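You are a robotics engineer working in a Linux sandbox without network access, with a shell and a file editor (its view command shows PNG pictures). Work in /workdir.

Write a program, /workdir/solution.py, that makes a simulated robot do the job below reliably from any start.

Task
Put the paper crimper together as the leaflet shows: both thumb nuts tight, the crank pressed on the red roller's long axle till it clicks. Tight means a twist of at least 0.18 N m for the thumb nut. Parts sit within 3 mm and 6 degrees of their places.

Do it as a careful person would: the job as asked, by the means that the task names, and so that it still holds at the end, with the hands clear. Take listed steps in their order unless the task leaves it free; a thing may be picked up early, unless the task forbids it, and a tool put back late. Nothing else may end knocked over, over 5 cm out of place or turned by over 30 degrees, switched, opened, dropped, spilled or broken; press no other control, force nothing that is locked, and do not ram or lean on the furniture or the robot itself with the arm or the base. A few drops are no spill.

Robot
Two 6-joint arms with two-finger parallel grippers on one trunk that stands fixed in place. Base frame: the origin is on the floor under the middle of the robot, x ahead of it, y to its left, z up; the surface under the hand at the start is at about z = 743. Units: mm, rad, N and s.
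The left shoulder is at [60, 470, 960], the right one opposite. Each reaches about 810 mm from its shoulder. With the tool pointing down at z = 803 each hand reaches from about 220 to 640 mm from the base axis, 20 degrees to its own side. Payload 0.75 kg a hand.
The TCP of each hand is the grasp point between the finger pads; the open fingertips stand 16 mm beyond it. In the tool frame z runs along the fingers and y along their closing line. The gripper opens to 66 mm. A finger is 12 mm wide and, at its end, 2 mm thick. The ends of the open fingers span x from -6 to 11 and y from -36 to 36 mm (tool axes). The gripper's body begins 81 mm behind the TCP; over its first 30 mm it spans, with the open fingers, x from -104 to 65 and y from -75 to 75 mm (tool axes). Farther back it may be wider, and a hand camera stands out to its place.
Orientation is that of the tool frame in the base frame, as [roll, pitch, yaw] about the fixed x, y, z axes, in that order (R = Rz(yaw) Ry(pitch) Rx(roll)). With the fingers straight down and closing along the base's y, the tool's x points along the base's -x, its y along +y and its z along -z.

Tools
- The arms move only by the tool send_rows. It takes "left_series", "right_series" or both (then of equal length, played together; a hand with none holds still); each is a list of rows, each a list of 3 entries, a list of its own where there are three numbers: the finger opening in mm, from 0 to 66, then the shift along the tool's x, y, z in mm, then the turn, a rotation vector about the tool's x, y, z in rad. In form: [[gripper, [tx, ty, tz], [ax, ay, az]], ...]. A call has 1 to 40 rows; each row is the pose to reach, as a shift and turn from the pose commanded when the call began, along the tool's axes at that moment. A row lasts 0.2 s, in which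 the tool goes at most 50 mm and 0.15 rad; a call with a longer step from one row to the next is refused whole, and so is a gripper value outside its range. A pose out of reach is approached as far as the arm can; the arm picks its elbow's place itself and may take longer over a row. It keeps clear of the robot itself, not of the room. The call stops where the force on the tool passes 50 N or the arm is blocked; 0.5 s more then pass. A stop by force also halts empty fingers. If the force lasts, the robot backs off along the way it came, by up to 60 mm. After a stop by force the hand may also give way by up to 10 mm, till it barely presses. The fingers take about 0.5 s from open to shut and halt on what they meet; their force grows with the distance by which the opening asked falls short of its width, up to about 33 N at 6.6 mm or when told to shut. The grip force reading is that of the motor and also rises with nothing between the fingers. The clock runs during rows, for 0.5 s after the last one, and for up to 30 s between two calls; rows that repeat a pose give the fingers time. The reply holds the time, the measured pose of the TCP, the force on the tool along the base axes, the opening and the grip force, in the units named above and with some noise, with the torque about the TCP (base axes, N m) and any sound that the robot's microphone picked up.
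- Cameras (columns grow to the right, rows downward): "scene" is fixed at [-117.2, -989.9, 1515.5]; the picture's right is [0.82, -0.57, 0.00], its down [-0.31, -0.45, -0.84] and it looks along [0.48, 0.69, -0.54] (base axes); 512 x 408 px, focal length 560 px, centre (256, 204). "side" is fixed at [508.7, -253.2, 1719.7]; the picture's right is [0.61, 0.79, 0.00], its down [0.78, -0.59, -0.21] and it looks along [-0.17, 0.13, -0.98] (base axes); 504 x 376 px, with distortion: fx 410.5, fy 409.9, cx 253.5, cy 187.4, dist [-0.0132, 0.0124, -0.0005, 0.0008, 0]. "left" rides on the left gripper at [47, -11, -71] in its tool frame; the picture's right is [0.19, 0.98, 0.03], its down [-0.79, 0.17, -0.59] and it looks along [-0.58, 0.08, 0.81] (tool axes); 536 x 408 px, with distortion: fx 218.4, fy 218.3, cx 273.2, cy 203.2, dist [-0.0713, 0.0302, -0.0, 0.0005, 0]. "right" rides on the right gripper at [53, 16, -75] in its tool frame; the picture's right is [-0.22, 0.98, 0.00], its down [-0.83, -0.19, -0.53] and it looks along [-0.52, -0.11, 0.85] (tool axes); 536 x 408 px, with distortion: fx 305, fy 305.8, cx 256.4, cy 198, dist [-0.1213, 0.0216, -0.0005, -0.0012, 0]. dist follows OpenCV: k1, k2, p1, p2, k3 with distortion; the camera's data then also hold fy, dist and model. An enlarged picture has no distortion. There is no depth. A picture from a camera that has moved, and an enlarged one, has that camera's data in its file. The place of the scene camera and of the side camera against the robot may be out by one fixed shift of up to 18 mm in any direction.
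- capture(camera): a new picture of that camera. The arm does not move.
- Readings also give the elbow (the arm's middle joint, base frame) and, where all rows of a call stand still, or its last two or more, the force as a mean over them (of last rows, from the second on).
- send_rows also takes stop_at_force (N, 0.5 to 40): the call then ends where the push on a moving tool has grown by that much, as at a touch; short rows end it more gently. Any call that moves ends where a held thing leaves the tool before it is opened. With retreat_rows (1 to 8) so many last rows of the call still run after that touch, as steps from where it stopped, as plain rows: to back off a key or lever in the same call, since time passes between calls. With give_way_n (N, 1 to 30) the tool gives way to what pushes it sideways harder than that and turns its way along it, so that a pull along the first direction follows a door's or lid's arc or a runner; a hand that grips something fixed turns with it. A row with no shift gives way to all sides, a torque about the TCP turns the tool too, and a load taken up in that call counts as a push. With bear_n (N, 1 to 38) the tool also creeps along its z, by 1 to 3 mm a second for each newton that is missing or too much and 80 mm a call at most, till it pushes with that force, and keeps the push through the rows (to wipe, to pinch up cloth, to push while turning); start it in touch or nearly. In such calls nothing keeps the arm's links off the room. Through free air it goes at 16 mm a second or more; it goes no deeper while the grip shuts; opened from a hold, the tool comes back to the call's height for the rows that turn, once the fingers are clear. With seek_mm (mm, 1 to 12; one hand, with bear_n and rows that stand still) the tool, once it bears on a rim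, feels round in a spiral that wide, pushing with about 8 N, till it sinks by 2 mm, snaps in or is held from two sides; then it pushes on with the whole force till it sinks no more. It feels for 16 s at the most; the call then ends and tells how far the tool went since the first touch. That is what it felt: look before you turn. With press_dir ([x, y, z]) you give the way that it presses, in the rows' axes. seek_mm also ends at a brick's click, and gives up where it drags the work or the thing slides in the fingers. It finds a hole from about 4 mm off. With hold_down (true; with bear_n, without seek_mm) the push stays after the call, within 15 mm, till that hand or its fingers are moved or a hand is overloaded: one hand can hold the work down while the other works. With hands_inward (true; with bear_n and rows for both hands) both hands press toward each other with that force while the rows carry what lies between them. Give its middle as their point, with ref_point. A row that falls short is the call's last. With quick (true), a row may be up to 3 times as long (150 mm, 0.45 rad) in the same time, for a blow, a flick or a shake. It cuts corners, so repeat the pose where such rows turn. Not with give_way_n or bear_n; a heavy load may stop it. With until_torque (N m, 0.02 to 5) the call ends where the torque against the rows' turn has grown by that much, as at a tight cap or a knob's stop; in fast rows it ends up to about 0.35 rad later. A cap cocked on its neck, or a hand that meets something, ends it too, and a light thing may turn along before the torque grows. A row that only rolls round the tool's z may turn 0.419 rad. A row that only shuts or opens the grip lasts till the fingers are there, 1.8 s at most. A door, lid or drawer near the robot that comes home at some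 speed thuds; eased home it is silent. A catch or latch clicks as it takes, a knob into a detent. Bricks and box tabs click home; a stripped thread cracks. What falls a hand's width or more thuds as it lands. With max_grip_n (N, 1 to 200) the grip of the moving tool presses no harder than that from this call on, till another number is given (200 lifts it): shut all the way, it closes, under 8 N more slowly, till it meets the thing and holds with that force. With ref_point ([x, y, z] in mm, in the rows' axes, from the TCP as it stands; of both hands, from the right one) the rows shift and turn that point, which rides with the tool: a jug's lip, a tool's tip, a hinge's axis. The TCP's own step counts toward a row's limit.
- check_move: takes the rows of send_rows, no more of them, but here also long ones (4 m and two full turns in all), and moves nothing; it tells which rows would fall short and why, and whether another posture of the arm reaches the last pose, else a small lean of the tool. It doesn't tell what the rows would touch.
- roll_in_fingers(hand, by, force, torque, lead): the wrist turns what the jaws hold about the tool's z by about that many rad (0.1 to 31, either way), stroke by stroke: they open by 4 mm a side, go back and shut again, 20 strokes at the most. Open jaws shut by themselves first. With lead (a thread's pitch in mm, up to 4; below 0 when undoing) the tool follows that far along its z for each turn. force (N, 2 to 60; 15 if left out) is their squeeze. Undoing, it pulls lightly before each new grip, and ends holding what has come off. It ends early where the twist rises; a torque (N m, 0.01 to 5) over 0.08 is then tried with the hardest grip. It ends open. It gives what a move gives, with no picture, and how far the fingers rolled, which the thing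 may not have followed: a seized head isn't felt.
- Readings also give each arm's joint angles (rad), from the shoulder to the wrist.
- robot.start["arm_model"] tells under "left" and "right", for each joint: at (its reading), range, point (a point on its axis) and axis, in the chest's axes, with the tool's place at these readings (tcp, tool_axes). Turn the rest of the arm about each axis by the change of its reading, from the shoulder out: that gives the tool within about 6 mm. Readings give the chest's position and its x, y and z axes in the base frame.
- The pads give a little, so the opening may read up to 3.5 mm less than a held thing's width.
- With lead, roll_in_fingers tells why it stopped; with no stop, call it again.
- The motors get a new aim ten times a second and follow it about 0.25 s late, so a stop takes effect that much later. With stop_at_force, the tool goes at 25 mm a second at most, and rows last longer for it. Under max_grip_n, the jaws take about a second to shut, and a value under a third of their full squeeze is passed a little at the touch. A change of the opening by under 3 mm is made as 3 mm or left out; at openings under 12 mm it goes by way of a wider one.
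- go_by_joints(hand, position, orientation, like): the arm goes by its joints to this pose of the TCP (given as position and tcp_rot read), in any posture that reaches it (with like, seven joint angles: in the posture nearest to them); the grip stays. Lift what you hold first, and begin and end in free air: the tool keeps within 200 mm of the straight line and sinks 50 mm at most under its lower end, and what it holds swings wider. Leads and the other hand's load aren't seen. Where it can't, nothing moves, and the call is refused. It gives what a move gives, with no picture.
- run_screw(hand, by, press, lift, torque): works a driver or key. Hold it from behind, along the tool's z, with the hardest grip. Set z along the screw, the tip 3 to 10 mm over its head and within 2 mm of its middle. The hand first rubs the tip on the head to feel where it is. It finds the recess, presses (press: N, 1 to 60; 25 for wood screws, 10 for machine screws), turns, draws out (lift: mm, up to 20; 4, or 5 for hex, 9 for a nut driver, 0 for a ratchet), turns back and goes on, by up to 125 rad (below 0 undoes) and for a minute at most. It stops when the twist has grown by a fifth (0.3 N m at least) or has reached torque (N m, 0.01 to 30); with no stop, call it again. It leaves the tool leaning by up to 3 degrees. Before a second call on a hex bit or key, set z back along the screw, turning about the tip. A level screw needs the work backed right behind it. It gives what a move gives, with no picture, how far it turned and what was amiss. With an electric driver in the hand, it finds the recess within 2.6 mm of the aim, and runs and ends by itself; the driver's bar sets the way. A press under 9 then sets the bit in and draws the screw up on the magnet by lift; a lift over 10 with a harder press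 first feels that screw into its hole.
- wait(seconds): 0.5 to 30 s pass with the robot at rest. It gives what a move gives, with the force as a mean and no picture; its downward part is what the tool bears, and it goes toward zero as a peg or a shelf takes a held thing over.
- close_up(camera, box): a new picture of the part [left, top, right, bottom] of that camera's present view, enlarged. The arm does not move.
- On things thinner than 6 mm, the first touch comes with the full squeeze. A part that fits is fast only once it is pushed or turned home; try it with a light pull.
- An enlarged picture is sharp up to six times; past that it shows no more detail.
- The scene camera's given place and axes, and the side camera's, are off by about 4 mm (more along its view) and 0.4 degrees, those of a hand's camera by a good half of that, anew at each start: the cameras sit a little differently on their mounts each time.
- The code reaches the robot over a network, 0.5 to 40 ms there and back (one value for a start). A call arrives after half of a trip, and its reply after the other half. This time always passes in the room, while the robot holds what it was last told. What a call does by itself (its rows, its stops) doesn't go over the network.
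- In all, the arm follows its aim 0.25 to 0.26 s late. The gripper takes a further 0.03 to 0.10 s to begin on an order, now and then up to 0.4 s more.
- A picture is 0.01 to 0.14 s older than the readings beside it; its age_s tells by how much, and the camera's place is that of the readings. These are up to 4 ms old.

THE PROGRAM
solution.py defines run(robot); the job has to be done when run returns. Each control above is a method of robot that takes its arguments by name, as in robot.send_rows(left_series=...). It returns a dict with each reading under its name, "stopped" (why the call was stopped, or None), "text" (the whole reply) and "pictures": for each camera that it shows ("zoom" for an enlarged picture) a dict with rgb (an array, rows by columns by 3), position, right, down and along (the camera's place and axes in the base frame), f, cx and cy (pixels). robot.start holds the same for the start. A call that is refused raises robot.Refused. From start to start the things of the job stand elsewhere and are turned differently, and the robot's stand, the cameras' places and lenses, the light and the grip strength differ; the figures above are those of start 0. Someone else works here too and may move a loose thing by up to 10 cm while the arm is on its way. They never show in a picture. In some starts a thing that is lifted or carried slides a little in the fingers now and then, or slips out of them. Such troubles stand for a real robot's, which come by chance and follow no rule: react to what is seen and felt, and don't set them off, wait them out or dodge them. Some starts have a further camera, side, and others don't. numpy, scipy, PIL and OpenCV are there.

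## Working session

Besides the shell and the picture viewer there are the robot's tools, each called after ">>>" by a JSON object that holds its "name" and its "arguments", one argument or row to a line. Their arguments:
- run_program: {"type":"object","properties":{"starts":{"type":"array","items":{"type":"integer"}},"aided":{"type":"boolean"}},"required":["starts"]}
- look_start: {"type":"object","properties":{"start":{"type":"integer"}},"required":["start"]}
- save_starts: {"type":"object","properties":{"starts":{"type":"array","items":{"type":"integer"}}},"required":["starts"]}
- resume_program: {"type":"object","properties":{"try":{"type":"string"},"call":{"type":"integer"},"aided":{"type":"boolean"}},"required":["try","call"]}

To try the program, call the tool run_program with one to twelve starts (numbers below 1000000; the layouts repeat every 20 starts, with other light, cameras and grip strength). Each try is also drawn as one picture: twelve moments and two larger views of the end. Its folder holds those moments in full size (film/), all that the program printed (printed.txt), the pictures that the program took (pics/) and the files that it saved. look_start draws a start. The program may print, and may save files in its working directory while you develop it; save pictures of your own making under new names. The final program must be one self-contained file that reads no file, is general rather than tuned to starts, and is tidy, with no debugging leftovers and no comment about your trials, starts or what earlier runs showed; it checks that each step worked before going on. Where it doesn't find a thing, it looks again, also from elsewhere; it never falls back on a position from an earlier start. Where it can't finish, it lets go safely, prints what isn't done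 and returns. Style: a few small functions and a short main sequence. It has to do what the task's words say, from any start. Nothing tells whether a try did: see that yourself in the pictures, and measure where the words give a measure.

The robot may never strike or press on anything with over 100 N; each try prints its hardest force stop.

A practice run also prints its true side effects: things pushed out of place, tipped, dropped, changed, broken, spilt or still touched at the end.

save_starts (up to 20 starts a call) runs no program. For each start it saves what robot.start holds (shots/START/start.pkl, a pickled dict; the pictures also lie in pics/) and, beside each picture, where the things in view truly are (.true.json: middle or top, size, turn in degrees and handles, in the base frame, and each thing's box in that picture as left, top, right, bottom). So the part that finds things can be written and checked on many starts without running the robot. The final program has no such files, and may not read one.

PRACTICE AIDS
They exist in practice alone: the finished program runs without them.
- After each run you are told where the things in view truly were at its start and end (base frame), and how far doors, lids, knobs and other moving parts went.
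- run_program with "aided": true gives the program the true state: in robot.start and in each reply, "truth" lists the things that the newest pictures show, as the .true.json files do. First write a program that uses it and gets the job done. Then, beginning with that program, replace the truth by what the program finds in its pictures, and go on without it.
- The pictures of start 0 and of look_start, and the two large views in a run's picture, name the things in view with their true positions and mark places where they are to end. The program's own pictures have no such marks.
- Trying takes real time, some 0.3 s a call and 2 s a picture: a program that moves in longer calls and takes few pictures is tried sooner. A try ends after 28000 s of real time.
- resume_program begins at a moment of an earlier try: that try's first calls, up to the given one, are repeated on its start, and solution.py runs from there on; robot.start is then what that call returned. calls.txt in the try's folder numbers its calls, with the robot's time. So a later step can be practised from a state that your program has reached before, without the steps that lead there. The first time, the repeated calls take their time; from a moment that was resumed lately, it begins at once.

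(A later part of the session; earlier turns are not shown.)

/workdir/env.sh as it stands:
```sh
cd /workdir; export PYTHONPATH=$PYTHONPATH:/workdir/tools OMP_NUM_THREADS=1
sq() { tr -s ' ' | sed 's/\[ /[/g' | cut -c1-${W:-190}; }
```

```bash
. /workdir/env.sh; cd /workdir; cat src/j_skills.py
```

```text
# ------------------------------------------------------------------------------------------------------ skills


def watch(bench, arm, *parts):
    """Measures parts afresh from where the hand is."""
    for part in parts:
        expect(bench.track(arm, part) is not False, f"the {part.name} isn't where it was")


def confirm(bench, part):
    """Tells whether a part is about where it is believed to be, and makes sure of which way up and round it lies."""
    loose, examined = part.bearer is bench.board, False
    for _ in range(4):
        arm = bench.arm_for(part.pose()[:3, 3])
        if look_at(bench, part, arm) and (examined or len(part.kind.faces) == 1 or not loose):
            if part not in (bench.frame, bench.red) or bench.orient(arm, part):
                return True
        elif loose:
            found = bench.examine(arm, part, bench.heart(part))
            examined = found.met > 0.5
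            if examined:
                bench.adopt(arm, part, found)
    return False


def locate(bench, part):
    """Finds a part: where it was, else near there, else anywhere on the board or the frame."""
    missed_at = []
    while not (part.found and confirm(bench, part)):
        expect(len(missed_at) < 4, f"the {part.name} can't be made out")
        missed_at.append(bench.heart(part))
        part.found = False
        search(bench, [part], missed_at[:1] * 2, heights=(6, 123, 72, 18), spurned=missed_at[1:])


def tool_for(arm, part, goal):
    return goal @ inv(part.pose()) @ arm.pose()


def seize(bench, part, move):
    """Grips a part; the fingers centre and square it. On a loose one they come down as steeply as their plane allows."""
    arm, loose, axes = move.arm, part.bearer is bench.board, (part.pose() @ move.grasp)[:3, :3].T
    up = unit(Z - axes[1, 2] * axes[1]) if loose else -axes[2]
    arm.opening = min(move.width + 2 * JAW_ROOM, OPEN)
    travel(bench, arm, part.pose() @ move.grasp @ shift(-1.3 * HOVER * Z))
    watch(bench, arm, part)
    arm.opening = move.width + (JAW_ROOM if loose else SEAT_ROOM)
    arm.glide(part.pose() @ move.grasp @ shift(-30 * Z), 0.25)
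    watch(bench, arm, part)
    tool = part.pose() @ move.grasp
    tips, = fingertips(tool, [arm.opening])
    floor = min(bench.board.pose()[2, 3], carry(bench.sized(part.pose()), part.shape.corners)[:, 2].min())
    tool = shift(max(0, floor + 1.2 - tips[:, 2].min()) * Z) @ tool
    for back in (15, 5):
        arm.glide(shift(back * up) @ tool, 0.25)
    arm.settle(tool, 2.0, 1.0)
    if (arm.pose() - tool)[2, 3] > 3:
        bench.board.snags = np.vstack([bench.board.snags, tips])
        raise Mishap(f"the fingers don't get round the {part.name}")
    arm.grip(0)
    expect(abs(arm.width + 1 - move.width) < (9 if move.rough else 4), f"the fingers missed the {part.name}")
    part.pass_to(arm, axial_doubt(move.grasp[:3, 1], 0.7, 3, 0.015, 0.08))
    if not move.rough:
        bench.belief.learn(lambda: gap(part.pose() @ move.grasp, arm.pose())[1::2] / (0.3, 0.015, 0.01))


def release(arm, by):
    """Opens the fingers by so much and draws them back."""
    pose = arm.pose()
    arm.grip(min(arm.width + by + 1, OPEN))
    for back, pace in ((3, 0.1), (16, 0.2), (HOVER + 15, 0.4)):
        arm.glide(pose @ shift(-back * Z), pace, free=back > 10)
    arm.haven = None


def set_down(bench, arm, part, place):
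    travel(bench, arm, tool_for(arm, part, shift(HOVER * Z) @ place))
    bench.track(arm, part)
    for height in (12, 3, -1):
        arm.glide(tool_for(arm, part, shift(height * Z) @ place), free=height > 5)
    bench.lay(part)
    release(arm, JAW_ROOM)


def slide_frame(bench, path):
    """Draws the frame along as much of the path as one grip allows. It is too heavy to lift; the hand only eases it."""
    def suits(option):
        side, k = option
        return all(room(bench.arms[side], poses[0] @ tools[k] @ shift(-back * Z), widths[k] + more, scene) > 0
                   for back, more in ((0, 4), (0, JAW_ROOM), (20, JAW_ROOM)))
    frame, (tools, widths, tolls) = bench.frame, grasps(bench, bench.frame)
    poses, scene = np.array([frame.pose(), *path]), bench.bodies(*bench.arms) + bench.board.walls()
    efforts = np.array([effort(arm, poses[:, None] @ tools, HOVER * Z) for arm in bench.arms])
    able = np.cumprod(efforts < 8, axis=1)
    costs = np.where(able[:, 1], np.where(able, efforts, 0).max(1) - able.sum(1) + tolls, np.inf)
    side, k = cheapest(np.moveaxis(np.indices(costs.shape), 0, -1), costs, suits, "grip on the frame")
    arm, last = bench.arms[side], able[side, :, k].sum() - 1
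    seize(bench, frame, SimpleNamespace(arm=arm, grasp=tools[k], width=widths[k], rough=False))
    arm.haven, unloaded, square = None, arm.lead, arm.width
    for pose in [*poses[:last], *[poses[last]] * 3]:
        arm.glide(tool_for(arm, frame, shift(2.5 * Z) @ pose), 0.4)
        if norm(gap(frame.pose(), pose)[:3]) > 45 or not -4 < arm.width - square < 2.5:
            break
    arm.lead = unloaded
    arm.press(0 * Z)
    bench.lay(frame)
    release(arm, JAW_ROOM)


def arrange(bench, parts):
    """Slides the frame to where the hands can fit these parts, if it doesn't stand so."""
    for _ in range(7):
        path = frame_path(bench, parts)
        if not path:
            break
        slide_frame(bench, path)
        locate(bench, bench.frame)
        search(bench, [], [path[0][:3, 3]], least_views=1)


def stand_by(bench, arm, part, goal, tools):
    """Brings the free hand's camera to watch the held part go in; gives the arm that has the best view."""
    with suppress(Mishap):
        gaze(bench, bench.other(arm), carry(bench.sized(goal), part.shape.dots[::8]), 210, 1.0, part, busy=tools)
        return bench.other(arm)
    return arm


def insert(bench, arm, part, seat):
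    """Lines the held part up with its seat and feeds it in. Where it catches, it is drawn back and lined up anew."""
    frame, way, entry, grasp = bench.frame, np.array(part.kind.way), bench.scale() * part.kind.entry, part.offset
    last = entry - 3 if part is bench.crank else -2.0

    def tool_at(height):
        return tool_for(arm, part, frame.pose() @ shift(height * way) @ seat)

    def short():
        return max(way @ ((inv(frame.pose()) @ part.pose() - seat) @ (x, 0, 0, 1))[:3] for x in part.kind.ends)

    def look_again():
        part.loosen(axial_doubt(grasp[1, :3], 1, 0.1, 0.05, 0.005))
        frame.loosen(level_doubt(frame.pose(), 0.7, 0, 0.01, 0))
        bench.track(eye, frame)
        bench.track(eye, part)
        expect(norm(gap(arm.pose() @ grasp, part.pose())[3:]) < 0.35, f"the {part.name} has tipped in the fingers")

    def feed(height):
        while height > last:
            height = max(min(height, short()) - (4.5 if height > entry - 8 else 10), last)
            arm.glide(tool_at(height), 0.1, free=height > entry + 2)
            if part is not bench.crank and (entry - 16 < height < entry - 4 or height == last):
                look_again()
            if short() > height + 7:
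                return False
        return part is not bench.crank or feel_on(bench, arm) or short() < 9
    travel(bench, arm, tool_at(entry + HOVER))
    watch(bench, arm, part, frame)
    eye = stand_by(bench, arm, part, frame.pose() @ shift(entry * way) @ seat, [tool_at(entry + h) for h in (0, -entry, HOVER)])
    watch(bench, eye, frame)
    for height in (entry + 26, entry + 14):
        arm.glide(tool_at(height), 0.15)
    bench.track(eye, part)
    if part is bench.crank:
        park(bench, bench.other(arm))
        hold_down(bench, bench.other(arm), tool_at(-10))
        eye = arm
    watch(bench, arm, frame, part)
    for attempt in range(3 if part is bench.crank else 5):
        arm.glide(tool_at(entry + 9), 0.15, free=not attempt)
        if attempt:
            look_again()
        arm.settle(tool_at(entry + 5), 1.0, 3.0, frame.pose()[:3, :3] @ way)
        if feed(short()):
            return
    raise Mishap(f"the {part.name} doesn't go in")


def hold_down(bench, arm, other_tool):
    """Presses the closed fingertips on the bridge, clear of where the other hand is to go."""
    top = (bench.sized(bench.frame.pose()) @ HOLD_DOWN)[:3]
    tools = np.array([tool @ shift(-FINGERTIP[0] * Z) for x, y in itertools.product(np.linspace(-0.9, 0.9, 7), repeat=2)
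                      for tool in turned(shift(top) @ swing(Z, np.array([x, y, 1])) @ turn(np.pi * Y), Z, 8)])
    apart = norm((tools @ shift(-130 * Z) - other_tool @ shift(-130 * Z))[:, :3, 3], axis=1)
    scene = bench.other(arm).bodies(other_tool, OPEN) + bench.board.walls()
    tool = cheapest(tools, effort(arm, tools, HOVER * Z) + (np.maximum(230 - apart, 0) / 30) ** 2,
                    lambda tool: room(arm, tool, 0, scene) >= FAR, "way to hold the frame")
    against = inv(bench.frame.pose()) @ tool
    arm.opening = 0
    travel(bench, arm, shift(HOVER * Z) @ tool, alone=False)
    bench.track(arm, bench.frame)
    for height in (10, -2):
        arm.glide(shift(height * Z) @ bench.frame.pose() @ against, free=height > 0)
    brace(bench, arm, PUSHES[0])


def brace(bench, arm, push):
    """Lets the hand that holds the frame down lean against a push on the axle; gives the axle's direction."""
    axle = bench.frame.pose()[:3, 0]
    arm.press(min(push - 5, 14) * axle - 30 * Z)
    bench.frame.loosen(level_doubt(bench.frame.pose(), push / 5, 0, push / 500, 0))
    return axle


def feel_on(bench, arm):
    """Feels the held crank onto the axle with the lightest push; tells whether that made it click."""
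    bench.sounds.clear()
    axle = brace(bench, bench.other(arm), PUSHES[0])
    arm.send([arm.aim] * 2, bear_n=PUSHES[0], seek_mm=4, press_dir=(-axle @ arm.pose()[:3, :3]).tolist())
    bench.track(arm, bench.frame)
    if not bench.clicked():
        watch(bench, arm, bench.crank)
    return bench.clicked()


def press_on(bench, arm, seat):
    """Presses the held crank on, ever harder, till it clicks. If it doesn't, or slides in the fingers, it is eased back."""
    for push in PUSHES[1:-2]:
        off = gap(bench.frame.pose() @ seat, bench.crank.pose())
        expect(norm(off[1:3]) < 6 and norm(off[4:]) < 0.22, "the crank has missed the axle")
        if norm(off[1:3]) > 3.5:
            break
        arm.press(-push * brace(bench, bench.other(arm), push), sliding=True)
        bench.track(arm, bench.frame)
        if bench.clicked():
            return arm.press(0 * Z)
    arm.glide(tool_for(arm, bench.crank, bench.frame.pose() @ shift(3.5 * X) @ seat), 0.1, free=False)


def push_home(bench, arm):
    """Pushes on the crank's hub with the closed fingertips, ever harder, till it clicks."""
    frame, axle = bench.frame, brace(bench, bench.other(arm), PUSHES[0])
    arm.grip(0)
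    bench.track(arm, frame)
    tips, = fingertips(arm.pose(), [0])
    tool = shift(carry(bench.sized(frame.pose()), HUB_END) - min(tips, key=axle.dot)) @ arm.pose()
    arm.haven = shift(30 * axle + 25 * Z) @ tool
    for pose in (arm.haven, shift(22 * axle) @ tool, shift(14 * axle) @ tool):
        arm.glide(pose)
    arm.glide(tool, 0.1, free=False)
    for push in PUSHES:
        if not bench.clicked():
            arm.press(-push * brace(bench, bench.other(arm), push), sliding=True)
    withdraw(bench, arm)


def sits(bench, part, sunk=(0,)):
    """Tells by looking whether a part that was let go in the frame is in its seat; a nut may have sunk from there."""
    frame, let_go = bench.frame, inv(bench.frame.pose()) @ part.pose()
    arm = bench.arm_for(part.pose()[:3, 3])
    seats = np.vstack([shift(-bench.scale() * depth * Z) @ free_seats(bench, part) for depth in sunk])
    seat = min(seats, key=lambda seat: norm(gap(seat, let_go) / TOLERANCE))
    for look in range(4):
        part.assume(frame, frame.pose() @ (seat if look < 2 or part is bench.crank else let_go), doubt(2, 0.04))
        seen = look_at(bench, part, arm)
        bench.track(arm, frame)
        if part is bench.crank:  # It swings down under its own weight.
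            seat = seats[np.argmax(bench.rate(arm, part, frame.pose() @ seats))]
            part.assume(frame, frame.pose() @ seat, axial_doubt(X, 2, 2, 0.15, 0.04))
            seen = bench.track(arm, part)
            seat = seat @ turn(gap(frame.pose() @ seat, part.pose())[3] * X)
        if seen and norm(gap(frame.pose() @ seat, part.pose()) / TOLERANCE) < 1:
            part.assume(frame, frame.pose() @ seat, doubt(0.4, 0.005))
            return part is not bench.crank or bench.clicked()
    return False


def carry_out(bench, part, move):
    """Takes a part up and puts it in its seat, or at a place where it can be gripped anew."""
    arm, kind = move.arm, part.kind
    lift = HOVER * Z if part.bearer is bench.board else bench.frame.pose()[:3, :3] @ kind.way * (kind.entry + 20)
    seize(bench, part, move)
    arm.glide(shift(lift) @ arm.pose(), 0.4)
    if move.seat is None:
        return set_down(bench, arm, part, move.place)
    insert(bench, arm, part, move.seat)
    if kind is CRANK and not bench.clicked():
        press_on(bench, arm, move.seat)
    part.pass_to(bench.frame, doubt(2, 0.04))
    release(arm, SEAT_ROOM)
    if kind is CRANK:
        if not bench.clicked():
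            push_home(bench, arm)
        withdraw(bench, bench.other(arm))
    park(bench, *bench.arms)


def install(bench, parts):
    """Brings the first of these parts to its seat."""
    part = parts[0]
    for _ in range(6):
        if part.found and part.bearer is bench.frame and sits(bench, part, np.linspace(0, THREAD * (part.kind is NUT), 3)):
            return
        arrange(bench, parts)
        locate(bench, part)
        try:
            move = plan(bench, part)
        except Mishap:
            part.setbacks += 1
            search(bench, [], [bench.heart(part) + 40 * X] * 2, least_views=10)
            raise
        carry_out(bench, part, move)
    raise Mishap(f"the {part.name} isn't in its seat")


def wring(arm):
    """Turns on in small steps, bearing down so that the frame stays; tells whether the nut is tight."""
    arm.press(-12 * Z)
    last = most = 0
    for step in range(20):
        if arm.aim[5] > 2.85 or most > 0.31 or step > 8 and most < 0.1:
            break
        arm.roll(0.06)
        last, most = arm.twist, max(most, (last + arm.twist) / 2)
    arm.press(0 * Z)
    return most > 0.25


def tighten(bench, nut):
    """Runs a nut down its stud, stroke by stroke, till two grips in a row find it tight."""
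    def tool_at(height):
        tool = shift(nut.pose()[:3, 3] + (13 + height) * Z) @ turn(np.pi * Y)
        return tool @ turn((-stroke - arm.angles(tool)[5]) * Z)
    arm, stroke, tight = bench.arm_for(nut.pose()[:3, 3]), 2.4, 0
    stroke = stroke if np.isfinite(arm.strain(tool_at(HOVER))) else 2.0
    arm.opening = 26 + JAW_ROOM
    travel(bench, arm, tool_at(HOVER))
    watch(bench, arm, bench.frame, nut)
    for height in (20, 8, 3):
        arm.glide(tool_at(height))
    for _ in range(16):
        arm.settle(tool_at(0), 1.3, 1.8)
        arm.grip(0)
        expect(abs(arm.width - 25 * bench.scale()) < 4, f"the fingers missed the {nut.name}")
        tight = tight + 1 if (tight or arm.roll(2 * stroke, 0.15, until_torque=0.1)) and wring(arm) else 0
        arm.grip(26 + JAW_ROOM)
        bench.frame.loosen(level_doubt(bench.frame.pose(), 1, 0, 0.05 if tight else 0.01, 0))
        nut.loosen(level_doubt(nut.pose(), 0, 1, 0, 0))
        if tight == 2:
            break
        arm.roll(-stroke - arm.aim[5])
        watch(bench, arm, nut)
    release(arm, 0)
    park(bench, arm)
    expect(tight and sits(bench, nut, [THREAD]), f"the {nut.name} isn't tight on the bridge")


def withdraw(bench, arm):
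    """Takes a hand out of its work; it keeps only a loose part that it still holds."""
    arm.anchor(arm.q)
    for part in bench.held_by(arm):
        arm.grip(0)
        if part is bench.frame or arm.width < 4:
            bench.lay(part)
            part.found = part is bench.frame
    if not bench.held_by(arm):
        arm.grip(min(arm.width + SEAT_ROOM, OPEN) if arm.width > 4 else 0)
    if arm.haven is not None:
        arm.glide(arm.haven, 0.4, free=False)


def put_aside(bench, arm, part):
    """Sets a held part down where that is easiest. One that has tipped in the fingers tips back on the board."""
    places, scene = free_places(bench, part), bench.bodies(part, *bench.arms) + bench.board.walls()
    tips = np.linspace(-1.2, 1.2, 13)
    grips = np.array([tool_for(arm, part, np.eye(4)) @ shift(10 * Z) @ turn(tip * Y) @ shift(-10 * Z) for tip in tips])
    tools = places[:, None] @ grips
    costs = effort(arm, tools, HOVER * Z) + np.minimum(footing(bench, part, places, grips, [arm.width] * len(tips)), 20)
    tool = cheapest(tools, costs + 10 * abs(tips), lambda tool: room(arm, tool, OPEN, scene) > 3, "place to set it down")
    set_down(bench, arm, part, tool @ inv(arm.pose()) @ part.pose())


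def recover(bench):
    """Frees both hands after a mishap, and sets down what they hold."""
    for arm in sorted(bench.arms, key=lambda arm: not bench.held_by(arm)):
        withdraw(bench, arm)
    park(bench, *bench.arms)
    locate(bench, bench.frame)
    for arm in bench.arms:
        for part in bench.held_by(arm):
            put_aside(bench, arm, part)


def persist(bench, step, *arguments, tries=6):
    """Does a step, beginning it anew after a mishap."""
    for left in range(tries)[::-1]:
        try:
            if left < tries - 1:
                recover(bench)
            return step(bench, *arguments)
        except (Mishap, bench.robot.Refused) as trouble:
            print(f"Trouble: {trouble}")
            expect(left, trouble)
```

```bash
. /workdir/env.sh; cd /workdir; W=230 tools/lg 40 273 842 968
```

```text
[842] saw crank met 0.68 shown 1.00 chi 1 off [-0.3 0.5 -0.8 0.1 0.2 0.6]
[842] PLAN crank left [373.9 113.6 752.8] up [0. 0. 1.] w 17.6 lean [0.3 28.5] [28.5 -0.] seat [372. -115.]
[844] saw crank met 0.65 shown 1.00 chi 1 off [-0.2 0.4 -0.2 0.3 0.4 0.1]
[845] glide [-0.7 1.8 -1.9 0.5 -0.1 0.1] [-3. 4. 3.]
[846] saw crank met 0.68 shown 1.00 chi 7 off [-0.8 -0.3 -0.2 0.3 0.5 -0.1]
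[847] glide [1.1 0.4 -1.1 -0. 0.3 0.4] [-4. 4. 3.]
[848] glide [0.7 0.1 0.9 -0.2 -0. -0.1] [1. 1. 2.]
[849] glide [-0.6 -0.7 0.5 -0. 0.3 -0.] [-3. 3. 5.]
[850] grip 16.6
[851] glide [0.1 -0.7 0.2 -0.2 -0.1 0.2] [0. 0. -5.]
[853] saw crank met 0.64 shown 0.91 chi 1 off [0.2 0.2 -0.3 0.3 0.4 -0.4]
[854] saw frame met 0.81 shown 0.16 chi 5 off [0.7 -0.9 -0.7 -0.1 0.1 -0.3]
[856] saw frame met 0.86 shown 0.28 chi 3 off [0.5 0.4 0.2 -0.2 -0. -0.]
[857] glide [-2.2 1. -1.1 0.3 0.2 -0.2] [-4. 8. 1.]
[858] glide [-0.4 1.6 -1.8 0.2 -0.1 -0.1] [-3. 9. 1.]
[859] saw crank met 0.65 shown 0.77 chi 2 off [-1.2 0.8 1. 0.8 0.4 -0.8]
[863] saw frame met 0.87 shown 0.16 chi 4 off [0.2 0.4 0.5 0.1 -0. 0.3]
[864] glide [1.2 -0.2 -1.5 0. -0.1 -0.2] [1. -0. 3.]
[865] glide [1.7 0.6 2.8 0.4 -0.4 -0.2] [-0. -1. 8.]
[866] press [-0. -0.4 -0.1 -0. -0. 0.] [5. -5. 29.]
[867] saw frame met 0.83 shown 0.21 chi 0 off [-0. -0.3 0.1 -0. 0.1 -0.1]
[868] saw crank met 0.64 shown 0.92 chi 1 off [0.1 -0.1 0. -0.4 0.1 0.6]
[869] glide [0.4 -0.3 1. -0.3 -0. 0.1] [-4. 10. 0.]
[870] glide [-0.3 0.1 -0.6 -0. -0. 0.] [-5. 10. 1.]
[871] glide [0.1 -0.5 0.6 -0.1 -0.1 -0.] [-5. 10. 0.]
[872] glide [0.2 -0.5 -0.6 0. -0.1 -0.] [-5. 11. 1.]
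[873] press [0. 0. 0. 0. 0. 0.] [6. -4. 29.]
[874] TEXT the left tool went since the first touch: [2.2, -4.9, -1.3]
[874] TEXT refused go_by_joints it found no way there; nothing moved
[874] anchor [0. 0. 0. 0. 0. 0.] REFUSED [-23. 41. 4.]
[874] TEXT refused go_by_joints it found no way there; nothing moved
[874] anchor [0. 0. 0. 0. 0. 0.] REFUSED [7. -6. 28.]
[875] saw frame met 0.83 shown 0.27 chi 3 off [-3.3 0.9 -0.7 0. -0.3 0.]
[876] saw crank met 0.62 shown 0.89 chi 1 off [3.3 -0. 1.3 2.5 4.2 0.6]
[877] TEXT stopped in row 5 (right hand): the force on the tool passed its limit at 50 N (the readings are from after the stop)*
[878] anchor [-0. -1.1 -0.3 -0.1 0.2 -0.2] [-5. -2. -2.]
[879] anchor [0. 0.2 1. 0.1 0.1 -0.1] [-6. 13. -2.]
[879] PRINT Trouble: the right arm stopped: stopped in row 5 (right hand): the force on the tool passed its limit at 50 N (the readings are from after the stop); the commanded pose is now the measured one
[880] anchor [-0.1 0.1 0.1 0. 0. 0.] [-0. -2. -0.]
[881] grip 16.3
[882] glide [0.4 -1.9 -1.3 -0. -0.1 -0.] [4. -11. -5.]
[883] anchor [0. 0. 0. 0. 0. 0.] [-3. -1. 0.]
[884] grip 0.0
[885] glide [-0.3 -0. -0.4 0. 0. 0.2] [-0. 0. -5.]
[891] saw frame met 0.80 shown 0.56 chi 3 off [1.1 -0.5 -0.7 -0.1 -0.1 0.1]
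[892] rate frame [77 0]
[896] saw crank met 0.73 shown 0.90 chi 1 off [-0.2 0. 0. -0.4 1.2 0.5]
[897] glide [-0.4 0.7 -3.9 0.1 0.3 -0.1] [-5. 6. 2.]
[898] glide [-0.3 0.3 -1.1 -0. 0.2 -0.1] [-1. 1. 2.]
[899] glide [0.9 -0.4 0.6 -0. 0. -0.1] [-5. 6. 4.]
[901] glide [0.6 -0.6 -2.2 0.1 0. 0.3] [6. -8. -6.]
[902] glide [0.8 -1.4 -0.8 -0. 0.2 0.2] [6. -8. -5.]
[903] glide [0.9 0.9 0.7 -0.1 -0.2 0.1] [5. -7. -4.]
[907] saw crank met 0.71 shown 1.00 chi 1 off [-0.3 0.5 1.2 0.2 0.5 -0.9]
[908] examine crank [355. 26. 753.] 0.68 1.00
[908] saw crank met 0.68 shown 1.00 chi 0 off [-0. 0. 1. -0.3 0.3 0.]
[910] saw crank met 0.63 shown 1.00 chi 1 off [-0. 0. 0.4 0.1 0.5 0.6]
[910] PLAN crank left [388.3 -0. 752.7] up [-0. 0. 1.] w 17.6 lean [0.1 28.5] [28.5 -0.] seat [373. -117.]
[914] saw crank met 0.67 shown 1.00 chi 3 off [-0.1 -0.2 -0.8 0.3 0.3 -0.3]
[915] glide [0.2 1.4 -3.1 0.4 -0. -0.4] [-4. 5. 1.]
[916] saw crank met 0.68 shown 1.00 chi 4 off [-0.7 -0.2 -0.4 0.2 0.5 0.]
[917] glide [-2.2 0.5 -0.8 0.1 0.2 -0.1] [-5. 7. 3.]
[918] glide [-0.5 0.3 -0. 0.3 -0.1 0.2] [-5. 5. 3.]
[919] glide [0.9 -2.1 1.1 -0.1 -0.3 -0.2] [-2. 2. 2.]
[920] glide [1.3 -0.7 0.5 -0.1 -0.1 0.1] [6. -8. -4.]
[921] grip 16.6
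[922] glide [-1.6 0.2 -3.7 0. 0.5 -0.2] [0. -2. -5.]
[924] saw crank met 0.64 shown 0.91 chi 5 off [1.3 0.2 -0.2 0.2 0.9 1.]
[925] saw frame met 0.86 shown 0.18 chi 5 off [0.7 -0.9 -0.1 -0. 0.1 -0.]
[927] saw frame met 0.80 shown 0.53 chi 5 off [1.4 -0.1 -0.6 -0.2 -0.1 0.1]
[928] glide [-1.2 1. -0.8 0.3 0.2 -0.1] [-4. 9. 2.]
[929] glide [-0.4 0.7 -0.7 0.3 0.3 0.1] [-4. 9. 1.]
[930] saw crank met 0.86 shown 0.62 chi 17 off [-1.3 1.3 2.2 -1.4 0.8 -1.2]
[934] saw frame met 0.88 shown 0.16 chi 4 off [0.3 0.9 0.1 0.2 -0.1 0.2]
[935] glide [0.6 0.1 -1.3 -0.1 0.6 -0.2] [0. -1. 3.]
[936] glide [1.6 0.8 3. 0.4 -0.2 -0.] [2. -1. 12.]
[937] press [0.1 -0.2 0. 0.2 -0.1 -0.1] [9. -3. 26.]
[938] saw frame met 0.85 shown 0.21 chi 0 off [-0.1 -0.1 0.3 -0.1 0.1 0.]
[939] saw crank met 0.62 shown 0.90 chi 3 off [0.3 -0.2 -0.1 -0.3 -0.1 0.6]
[940] glide [-0.1 1.1 0.2 -0.2 -0. 0.4] [-4. 9. 1.]
[941] glide [-0.8 0.3 -1.1 -0.1 -0.1 0.2] [-5. 10. 1.]
[942] glide [0.2 -0.5 -0.5 0.1 -0.1 0.1] [-5. 9. 0.]
[943] glide [0.2 -0.1 0.9 0. -0.1 0.] [-5. 11. 1.]
[944] glide [-1.7 1.9 0.7 0.5 0.1 0.1] [-10. 17. 6.]
[945] press [0. 0.1 0. 0.1 -0. -0.2] [7. -3. 28.]
[946] TEXT the left tool went since the first touch: [2.2, -3.4, -1.2]|stopped in row 2 (left hand): the force on the tool passed its limit at 50 N (the readings are from after the stop)*
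[947] anchor [-0.1 0.2 0.1 0.1 0.1 -0.] [-4. 8. 0.]
[948] anchor [1.2 0.8 0.3 0.3 -0.4 0.1] [4. 2. 0.]
[949] saw frame met 0.82 shown 0.28 chi 0 off [-1.1 0.3 -0.1 -0.1 -0. -0.]
[950] saw crank met 0.59 shown 0.90 chi 1 off [3.5 -0.2 0.8 1.6 3.6 -0.2]
[951] press [-0.9 0.3 -0.1 0.1 -0. 0.1] [12. -5. 30.]
[952] press [0.4 -0.8 0.6 -0.1 0.3 -0.1] [-14. 22. 2.]
[953] saw frame met 0.83 shown 0.28 chi 0 off [-0.4 -0.2 -0.1 -0.1 -0.1 -0.]
[954] press [-0. -0.2 -0. -0. -0. 0.] [12. -7. 31.]
[955] press [0. -0.3 -0.1 0.1 0.2 -0.1] [-16. 26. 5.]
[956] saw frame met 0.81 shown 0.28 chi 0 off [-0.2 0.8 -0.1 0. -0. -0.]
[957] press [-0.4 0.6 -0.1 -0. -0. 0.1] [11. -9. 28.]
[958] press [-0. -0.2 0.1 0.2 0.1 -0.] [-19. 28. 5.]
[959] saw frame met 0.85 shown 0.28 chi 0 off [-0.3 0.2 -0.3 -0. -0.1 -0.]
[960] press [-0.1 0.3 0. 0. 0. 0.] [11. -7. 29.]
[961] press [0.2 -0.4 -0.1 0.4 0.4 0.1] [-26. 38. 2.]
[962] saw frame met 0.83 shown 0.28 chi 0 off [-0.5 0. -0.2 0. -0.1 -0.]
[963] press [-0.6 0.4 -0.2 0. 0. 0.] [10. -8. 29.]
[964] TEXT stopped in row 1 (left hand): the force on the tool passed its limit at 50 N (the readings are from after the stop)*
[965] anchor [-0. 0.1 -0. 0. -0. 0.1] [-3. 6. 2.]
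[966] anchor [1.2 0.7 0.2 0.3 -0.2 0.1] [5. 2. -0.]
[966] PRINT Trouble: the left arm stopped: stopped in row 1 (left hand): the force on the tool passed its limit at 50 N (the readings are from after the stop); the commanded pose is now the measured one
[967] anchor [0. 0. 0. 0. 0. 0.] [-3. 7. 0.]
[968] grip 16.3
```

```bash
. /workdir/env.sh; cd /workdir; cat src/e_arm.py; W=230 tools/lg 40 273 997 1090
```

```text
# -------------------------------------------------------------------------------------------------------- arms

OPEN = 66.0
WHOLE_VIEW = np.array([[-9, -9, 1], [9, 9, 1]])
PLAY = doubt(0.3, 0.002)
# A joint's aim has to lead it: to bear the arm's weight, to overcome friction, and to press with a torque.
WEIGHT = np.array([0, -12, 5, 0, -4, 0]) / 1000
FRICTION = np.array([2.6, 14, 6, 2.6, 3.5, 3.5]) / 1000
STIFFNESS = np.array([80, 400, 300, 100, 150, 8]) * 1000
FOREARM = Shape([box(BLACK, (-32, 32), (-32, 32), (0, 300))], 10)
ELBOW_ROOM = Shape([lathe(BLACK, 2, ((-280, 90), (-190, 125), (-60, 125), (10, 60)), sides=10)], 15)


class Mishap(Exception):
    """Something didn't go as planned."""


def expect(condition, otherwise):
    if not condition:
        raise Mishap(otherwise)


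def pose_from(x, y, z, position):
    return placed(turn(turn_vector(np.c_[x, y, z])), np.array(position))


def camera_reading(picture):
    return pose_from(picture["right"], picture["down"], picture["along"], picture["position"])


class Arm:
    """One arm. Joint angles are the motors' readings; poses are where the hand truly is, as far as that is known."""

    def __init__(self, bench, name):
        robot, belief = bench.robot, bench.belief
        self.bench, self.robot, self.belief, self.name = bench, robot, belief, name
        model = robot.start["arm_model"][name]
        points = np.array([*np.array(model["point"])[[1, 3, 5]], model["tcp"]])
        self.shoulder = points[0] + np.round(robot.start["chest position"])
        self.lengths = norm(np.diff(points, axis=0), axis=1)
        self.offsets = belief.add((0.015, 0.015, 0.025, 0.05, 0.05, 0.05))
        self.flex = belief.add((0.006, 0.006, 0.006))
        self.base = belief.add((3, 3, 3))
        self.mount_error = belief.add((2.5, 2.5, 2.5, 0.006, 0.006, 0.006))
        self.play = belief.add(np.sqrt(PLAY.diagonal()))
        self.q, self.lead, self.opening, self.gazes, self.haven = np.zeros(6), WEIGHT, OPEN, [], None
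        self.read(robot.start)
        self.aim, self.lens, self.cast = self.q, robot.start["pictures"][name], np.ones(3, np.float32)
        self.mount = inv(self.links(self.q)[-1]) @ camera_reading(self.lens)
        self.home = self.solve(shift(self.shoulder + (240, 0, 110)) @ turn(np.pi * Y))

    def links(self, q):
        """The poses of elbow and tool."""
        upper, fore, hand = self.lengths
        elbow = shift(self.shoulder) @ turn(q[0] * Z) @ turn(q[1] * Y) @ shift(upper * Z) @ turn(q[2] * Y)
        return elbow, elbow @ shift(fore * Z) @ turn(q[3] * Z) @ turn(q[4] * Y) @ shift(hand * Z) @ turn(q[5] * Z)

    def solve(self, tool):
        """The joint angles for a tool pose, or for a stack of them."""
        upper, fore, hand = self.lengths
        wrist = tool[..., :3, 3] - hand * tool[..., :3, 2] - self.shoulder
        bend = np.arccos(np.clip(((wrist ** 2).sum(-1) - upper ** 2 - fore ** 2) / (2 * upper * fore), -1, 1))
        pitch = np.arccos(unit(wrist)[..., 2]) + np.arctan2(upper * np.sin(bend), fore + upper * np.cos(bend))
        out = unit(wrist * (1, 1, 0))
        along, side = np.sin(pitch)[..., None] * out + np.cos(pitch)[..., None] * Z, np.cross(Z, out)
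        R = np.stack([np.cross(side, along), side, along], -2) @ tool[..., :3, :3]
        return np.stack([heading(out), pitch - bend, bend, heading(R[..., 2]), np.arccos(np.clip(R[..., 2, 2], -1, 1)),
                         heading(R[..., 2, :] * (-1, 1, 1))], -1)

    def joint_errors(self, q):
        loads = np.sin([q[1], q[1] + q[2], q[1] + q[2] + q[4]]) * self.belief.x[self.flex]
        return self.belief.x[self.offsets] + (0, loads[0], loads[1], 0, loads[2], 0)

    def pose(self, q=None):
        q, x = self.q if q is None else q, self.belief.x
        return nudged(shift(x[self.base]) @ self.links(q + self.joint_errors(q))[-1], x[self.play])

    def angles(self, pose):
        q = self.solve(nudged(shift(-self.belief.x[self.base]) @ pose, -self.belief.x[self.play]))
        return q - self.joint_errors(q - self.joint_errors(q))

    def strain(self, tools):
        """How awkward each of these tool poses is; infinite where the arm can't take it."""
        waist, lean, bend, twist, pitch, roll = np.moveaxis(self.solve(tools) - self.belief.x[self.offsets], -1, 0)
        tilt = np.arccos(np.clip(-tools[..., 2, 2], -1, 1))
        able = (abs(waist) < 2) & (abs(lean) < 1.4) & (bend > 0.4) & (bend < 2.5) & (abs(twist) < 1.25) & (tilt < 0.9)
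        able &= (pitch > 0.3) & (pitch < np.where(abs(roll) > 2.1, 1.65, 2.05)) & (abs(roll) < 2.85)
        near_ends = np.maximum([(lean - 1.25) / 0.1, (0.85 - bend) / 0.3, (0.55 - pitch) / 0.2], 0)
        return np.where(able, (tilt / 0.5) ** 2 + (near_ends ** 2).sum(0) + (roll / 2.9) ** 4, np.inf)

    def eye(self):
        """The camera's pose in the tool's axes."""
        return nudged(self.mount, self.belief.x[self.mount_error])

    def camera(self):
        return self.pose() @ self.eye()

    def hand(self, width):
        return hand_shape(round(width), tuple(gap(np.eye(4), self.mount)))

    def bodies(self, tool, width):
        return [(self.hand(width), tool), (FOREARM, self.links(self.solve(tool))[0])]

    def note(self, tool):
        q = self.solve(tool)
        self.belief.fade(self.play, np.exp(-norm(q - self.q) / 0.7), PLAY)
        self.q = q

    def read(self, reply):
        roll, pitch, yaw = reply[self.name + "_tcp_rot"]
        self.note(shift(reply[self.name + "_position"]) @ turn(yaw * Z) @ turn(pitch * Y) @ turn(roll * X))
        self.width, self.posture = reply[self.name + "_gripper_width"], reply[self.name + "_joint angles"]
        self.twist = -self.links(self.q)[-1][:3, 2] @ reply[self.name + "_moment"]

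    def zoom(self, points):
        """A close-up that takes in these points, given in the camera's axes."""
        size, (k1, k2, *_) = np.array(self.lens["rgb"].shape[1::-1]), self.lens.get("dist", (0, 0))
        flat = points[:, :2] / np.maximum(points[:, 2:], 1)
        r2 = np.minimum((flat ** 2).sum(1, keepdims=True), 2)
        pixels = np.clip((self.lens["cx"], self.lens["cy"]) + self.lens["f"] * flat * (1 + k1 * r2 + k2 * r2 ** 2), 0, size)
        half = size * max((np.ptp(pixels, axis=0) / size).max(), 1 / 6) / 2
        middle = np.clip((pixels.min(0) + pixels.max(0)) / 2, half, size - half)
        corners = np.r_[middle - half, middle + half].round().astype(int).tolist()
        picture = self.robot.close_up(camera=self.name, box=corners)["pictures"]["zoom"]
        self.note(camera_reading(picture) @ inv(self.mount))
        return View({**picture, "rgb": picture["rgb"] / self.cast})

    def balance(self):
        """Learns the colour cast of the close-ups from the grey fingers."""
        view, eye = self.zoom(WHOLE_VIEW), self.eye()
        pixels = np.moveaxis(np.mgrid[0:1:50j, 0:1:40j], 0, -1).reshape(-1, 2) * view.size
        on_fingers = self.hand(self.width).paint_seen(eye[:3, 3], carry(eye, view.rays(pixels))) == BLACK
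        colours, = sample(view.rgb, pixels[None, on_fingers])
        self.cast *= np.median(colours / colours.mean(1, keepdims=True), axis=0)

    def send(self, aims, **options):
        """Plays a list of joint aims as rows; tells whether one of the options ended them early."""
        for first in range(0, len(aims), 40):
            back = inv(self.links(self.aim)[-1])
            steps = [back @ self.links(q)[-1] for q in aims[first:first + 40]]
            rows = [[float(self.opening), T[:3, 3].tolist(), turn_vector(T).tolist()] for T in steps]
            reply = self.bench.read(self.robot.send_rows(**{self.name + "_series": rows}, **options))
            stop = reply["stopped"] or ("out of reach" if "out of reach" in reply["text"] else None)
            self.aim = aims[first + len(rows) - 1]
            if stop or "seek_mm" in options:
                for arm in self, self.bench.other(self):
                    arm.anchor(arm.q)
            if stop and (not options or "left the tool" in stop):
                raise Mishap(f"the {self.name} arm stopped: {stop}")
            if stop:
                return True
        return False

    def rows_between(self, start, end, pace=1.0):
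        """Joint aims from start to end, short enough for one row each."""
        tools = [self.links(q)[-1] for q in np.linspace(start, end, 6)]
        steps = np.array([gap(A, B) for A, B in zip(tools, tools[1:])])
        count = 5 * max(norm(steps[:, :3], axis=1).max() / 44, norm(steps[:, 3:], axis=1).max() / 0.14) / pace
        return list(np.linspace(start, end, int(count) + 2)[1:])

    def learn_lead(self, start, senses):
        """Learns from a free move, which took the joints from start in these senses, how far their aims have to lead."""
        gain = np.interp(norm(self.q - start), (0, 0.1), (0.33, 0.6))
        self.lead = self.lead + gain * (self.aim - self.q - self.lead - FRICTION * senses)

    def move(self, *stops, pace=1.0):
        """Goes through free air by way of these joint angles."""
        start = [self.q, *stops][-2]
        senses = np.tanh((stops[-1] - start) / 0.0005)
        aims = [self.aim] + [q + self.lead + FRICTION * senses for q in stops]
        rows = [q for a, b in zip(aims, aims[1:]) for q in self.rows_between(a, b, pace)]
        self.send(rows[:-1] + self.rows_between([self.aim, *rows][-2], rows[-1], 0.4))
        self.learn_lead(start, senses)

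    def glide(self, pose, pace=0.2, free=True):
        """Goes straight to a pose."""
        now, start = self.pose(), self.q
        way = gap(now, pose)
        count = int(max(norm(way[:3]) / 44, norm(way[3:]) / 0.14) / pace) + 1
        path = np.unwrap([self.angles(nudged(now, way * share)) for share in np.linspace(0, 1, count + 1)], axis=0)
        senses = np.tanh(np.gradient(path, axis=0) * count / 0.0005)
        aims = path + self.lead + FRICTION * senses
        self.send(self.rows_between(self.aim, aims[0]) + list(aims[1:]))
        if free:
            self.learn_lead(start, senses[-1])

    def settle(self, pose, across, along, axis=Z):
        """Glides to a pose again and again, till the hand is that near it across and along the axis."""
        lead = self.lead
        for _ in range(6):
            miss = (self.pose() - pose)[:3, 3]
            if abs(miss @ axis) < along and norm(np.cross(miss, axis)) < across:
                return
            self.glide(pose)
        self.lead = lead

    def press(self, force, sliding=False):
        """Presses with that force on what the hand touches. Where that is to slide, friction opposes the joints' motion."""
        slopes = [(self.pose(self.q + 1e-4 * joint) - self.pose())[:3, 3] / 1e-4 for joint in np.eye(6)]
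        torques, motion = np.dot(slopes, force), self.angles(shift(force / 10) @ self.pose()) - self.q
        aim = self.q + self.lead + torques / STIFFNESS + FRICTION * np.tanh(motion / 0.0005 if sliding else torques / 1000)
        self.send(self.rows_between(self.aim, aim, 0.2))

    def roll(self, angle, step=0.4, **options):
        turns = np.linspace(0, angle, int(abs(angle) / step) + 2)[1:]
        return self.send([self.aim + (0, 0, 0, 0, 0, a) for a in turns], **options)

    def grip(self, opening):
        self.opening = opening
        self.send([self.aim] * 2)

    def anchor(self, q):
        """Gives an absolute command close by. After it the aim is known again, which any arm's stop shifts."""
        self.aim = self.q
        tool = self.links(q + self.lead)[-1]
        angles = [np.arctan2(tool[2, 1], tool[2, 2]), -np.arcsin(tool[2, 0]), heading(tool[:3, 0])]
        with suppress(self.robot.Refused):
            self.bench.read(self.robot.go_by_joints(hand=self.name, position=tool[:3, 3].tolist(),
                                                    orientation=np.array(angles).tolist(), like=list(self.posture)))
            self.aim = q + self.lead
[997] saw crank met 0.64 shown 1.00 chi 1 off [-0.2 -0.4 0.4 0.1 0.4 0.]
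[997] PLAN crank left [461.2 -25. 752.5] up [-0. -0. 1.] w 17.6 lean [-13.8 24.9] [28.5 -0.] seat [374. -118.]
[1001] saw crank met 0.70 shown 1.00 chi 1 off [0.1 0.1 -0.3 0.3 0.3 0.]
[1002] glide [-0.3 1.3 -2.8 0.3 0.2 0.1] [-6. 8. 2.]
[1003] saw crank met 0.70 shown 1.00 chi 2 off [-0.3 -0.1 -0.5 0.2 0.4 0.1]
[1004] glide [-0.2 1.3 -2. 0.3 0.4 0.2] [-7. 8. 2.]
[1005] glide [-0.2 0.3 -1.7 0.1 0.2 -0.1] [-5. 6. 3.]
[1006] glide [0.9 0. 0.9 -0.3 -0.2 0.1] [-2. 3. 3.]
[1007] grip 16.6
[1008] glide [-1.1 0.6 -4.4 0.2 0.4 0.2] [1. -1. -5.]
[1010] saw crank met 0.65 shown 0.92 chi 1 off [0.9 0.1 0. -0.1 0.2 -0.]
[1011] saw frame met 0.82 shown 0.15 chi 1 off [0.7 -0.1 -0.2 -0. 0.1 0.]
[1013] saw frame met 0.85 shown 0.28 chi 3 off [0.1 0.5 -0.1 -0.2 0. -0.1]
[1014] glide [-0.1 1.4 1.4 0.1 -0.2 -0.] [-4. 9. 1.]
[1015] glide [-0.4 -0.6 0.7 0. -0.1 -0.1] [-4. 10. 1.]
[1016] saw crank met 0.66 shown 0.76 chi 3 off [-1.5 0.6 0.8 0.5 0.4 -0.8]
[1020] saw frame met 0.87 shown 0.17 chi 3 off [-0.1 0.5 0.1 0.1 -0. 0.3]
[1021] glide [0.6 -0.2 -1.8 -0.4 0.3 -0.1] [1. 1. 3.]
[1022] glide [0.9 0.1 2.9 0.1 -0.1 -0.1] [-1. -0. 11.]
[1023] press [0.3 -0.2 -0.1 0.4 -0.2 -0.1] [11. -1. 30.]
[1024] saw frame met 0.86 shown 0.21 chi 1 off [0. -0.4 0.4 -0. 0.1 0.1]
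[1025] saw crank met 0.63 shown 0.92 chi 1 off [0.1 -0. 0.1 -0.4 0.1 0.5]
[1026] glide [0.5 0. -0.3 0.3 0.2 0.1] [-3. 7. 1.]
[1027] glide [0. -0.4 -0.6 -0.1 0.1 0.2] [-5. 11. 1.]
[1028] glide [0. 0.6 0.8 -0.1 0.1 0.3] [-5. 10. 1.]
[1029] glide [-1. 1.9 0.4 0.5 0.4 0.1] [-11. 21. 7.]
[1030] press [-0. 0. 0.1 0. 0. 0.] [9. -3. 30.]
[1031] TEXT the left tool went since the first touch: [10.8, -15.4, -2.0]|stopped in row 2 (left hand): it sank and bears again, or is held from two sides*
[1032] anchor [0. -0.1 1.7 -0. 0.1 -0.1] [0. -4. 1.]
[1033] anchor [0. 0. 0. 0. 0. 0.] [-3. -1. 2.]
[1034] saw frame met 0.73 shown 0.29 chi 1 off [-0.2 0.5 0.1 0.1 -0.4 -0.1]
[1035] saw crank met 0.66 shown 0.90 chi 1 off [8.7 0.2 0.3 22.7 1.2 1.3]
[1036] press [-0.6 -0.2 0.2 0.2 -0. 0.1] [10. -5. 27.]
[1037] press [0.1 -0.5 -0. -0.2 0.4 -0.1] [-8. 9. 1.]
[1038] saw frame met 0.84 shown 0.28 chi 0 off [-0.3 0.4 -0.2 -0.1 0. -0.1]
[1039] press [-0.4 0.4 0. 0. 0. 0.] [11. -8. 29.]
[1040] press [-0. -0.2 -0.2 0. 0. -0.] [-12. 16. -0.]
[1041] saw frame met 0.82 shown 0.27 chi 0 off [0.1 -0. 0.1 0.1 -0.2 0.1]
[1042] press [0. 0. 0. 0. 0. 0.] [12. -7. 29.]
[1043] press [0.2 -0.1 -0. -0.2 0.4 -0.1] [-13. 18. 1.]
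[1044] saw frame met 0.82 shown 0.28 chi 0 off [-0.1 0.3 -0.3 0. -0.1 -0.2]
[1045] press [-0.4 0.1 -0.2 -0. -0. 0.1] [12. -7. 30.]
[1046] press [0. -0.2 0. -0.1 0.3 0.] [-17. 25. 2.]
[1047] saw frame met 0.82 shown 0.28 chi 0 off [-0.3 0. -0.1 0.1 -0. -0.]
[1048] press [-0.5 0.8 0. 0.1 -0. 0.1] [12. -7. 30.]
[1049] press [-0.1 -0.2 -0.1 -0.2 0.1 -0.1] [-18. 25. 0.]
[1050] saw frame met 0.81 shown 0.29 chi 0 off [-0.1 0. -0.2 0. -0.1 0.1]
[1051] glide [-1.5 2.4 -1. 0.5 0.9 1.] [-9. 22. 6.]
[1053] glide [-0.9 1.9 -3.8 0.3 0.4 0.] [5. -17. -4.]
[1054] glide [0.5 -0.9 -3.2 -0. 0.4 0.2] [7. -16. -4.]
[1055] glide [-1. 0.7 -1. -0.1 0. -0.1] [5. -15. -3.]
[1056] press [0.1 0.2 -0.3 -0. -0. 0.2] [8. -3. 28.]
[1057] grip 0.0
[1058] saw frame met 0.80 shown 0.39 chi 2 off [1.3 -0.3 0.4 0.1 0.2 0.1]
[1059] glide [-0.9 0.4 0.8 0. 0.2 0.1] [4. -13. -3.]
[1060] glide [0.1 -0.2 2.1 -0.1 -0.2 0.] [-5. 10. 2.]
[1061] glide [-0.2 1. 1.5 -0.2 0.1 -0.2] [-4. 11. 2.]
[1062] glide [-1.5 1.2 -1.2 0.2 0.3 0.1] [-6. 15. 1.]
[1063] press [-0.1 0. 0. 0. 0. 0.] [9. -2. 28.]
[1065] press [0. -0.1 -0. 0.1 -0. 0.1] [10. -7. 30.]
[1066] press [0.2 -0.1 0.7 0.2 0.1 -0.1] [-11. 16. 1.]
[1067] press [-0.2 0.1 -0. 0.1 0.1 -0.] [13. -6. 30.]
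[1068] TEXT heard: snap
[1068] press [1.7 0.1 1.2 0. 0.2 -0.1] [-14. 25. 2.]
[1069] anchor [-0.4 0.6 0.2 -0.1 0.3 0.2] [-2. -0. 0.]
[1070] grip 0.0
[1071] glide [0.7 0.7 -1. -0.1 0.1 -0.] [4. -13. -3.]
[1072] anchor [0.3 0.4 -0. -0. 0.1 0.1] [-1. 0. 2.]
[1073] grip 0.0
[1074] glide [0.4 -0.3 -2.3 0.2 0.4 -0.2] [1. 1. -4.]
[1080] MISSED False crank by right ['0.26/0.85', '0.17/1.00', '0.18/0.93']
[1081] saw frame met 0.85 shown 0.48 chi 1 off [0.2 0.6 -0.1 0.2 -0.2 -0.1]
[1082] rate crank [34 30 32 39 37 30 23 33 40 37 28 29 29 27 27 28 37 33 80 32 36 31 29 30 34 30 32 39 37 30 23 33 40 37 28 29 29 27 27 28 37 33 80 32 36 31 29 30 34 30 32 39 37 30 23 33 40 37 28 29 29 27 27 28 37 33
 80 32 36 31 29 30]
[1083] saw crank met 0.80 shown 1.00 chi 1 off [0.9 -2. 0.4 -0.2 -0.3 1.2]
[1083] SITS crank True let go at [6.4 0.9 -0. 90.4 -1.5 0.] seen [0. -0.9 0.4 -0. -0.3 0.5]
[1085] cpu 147.73
```

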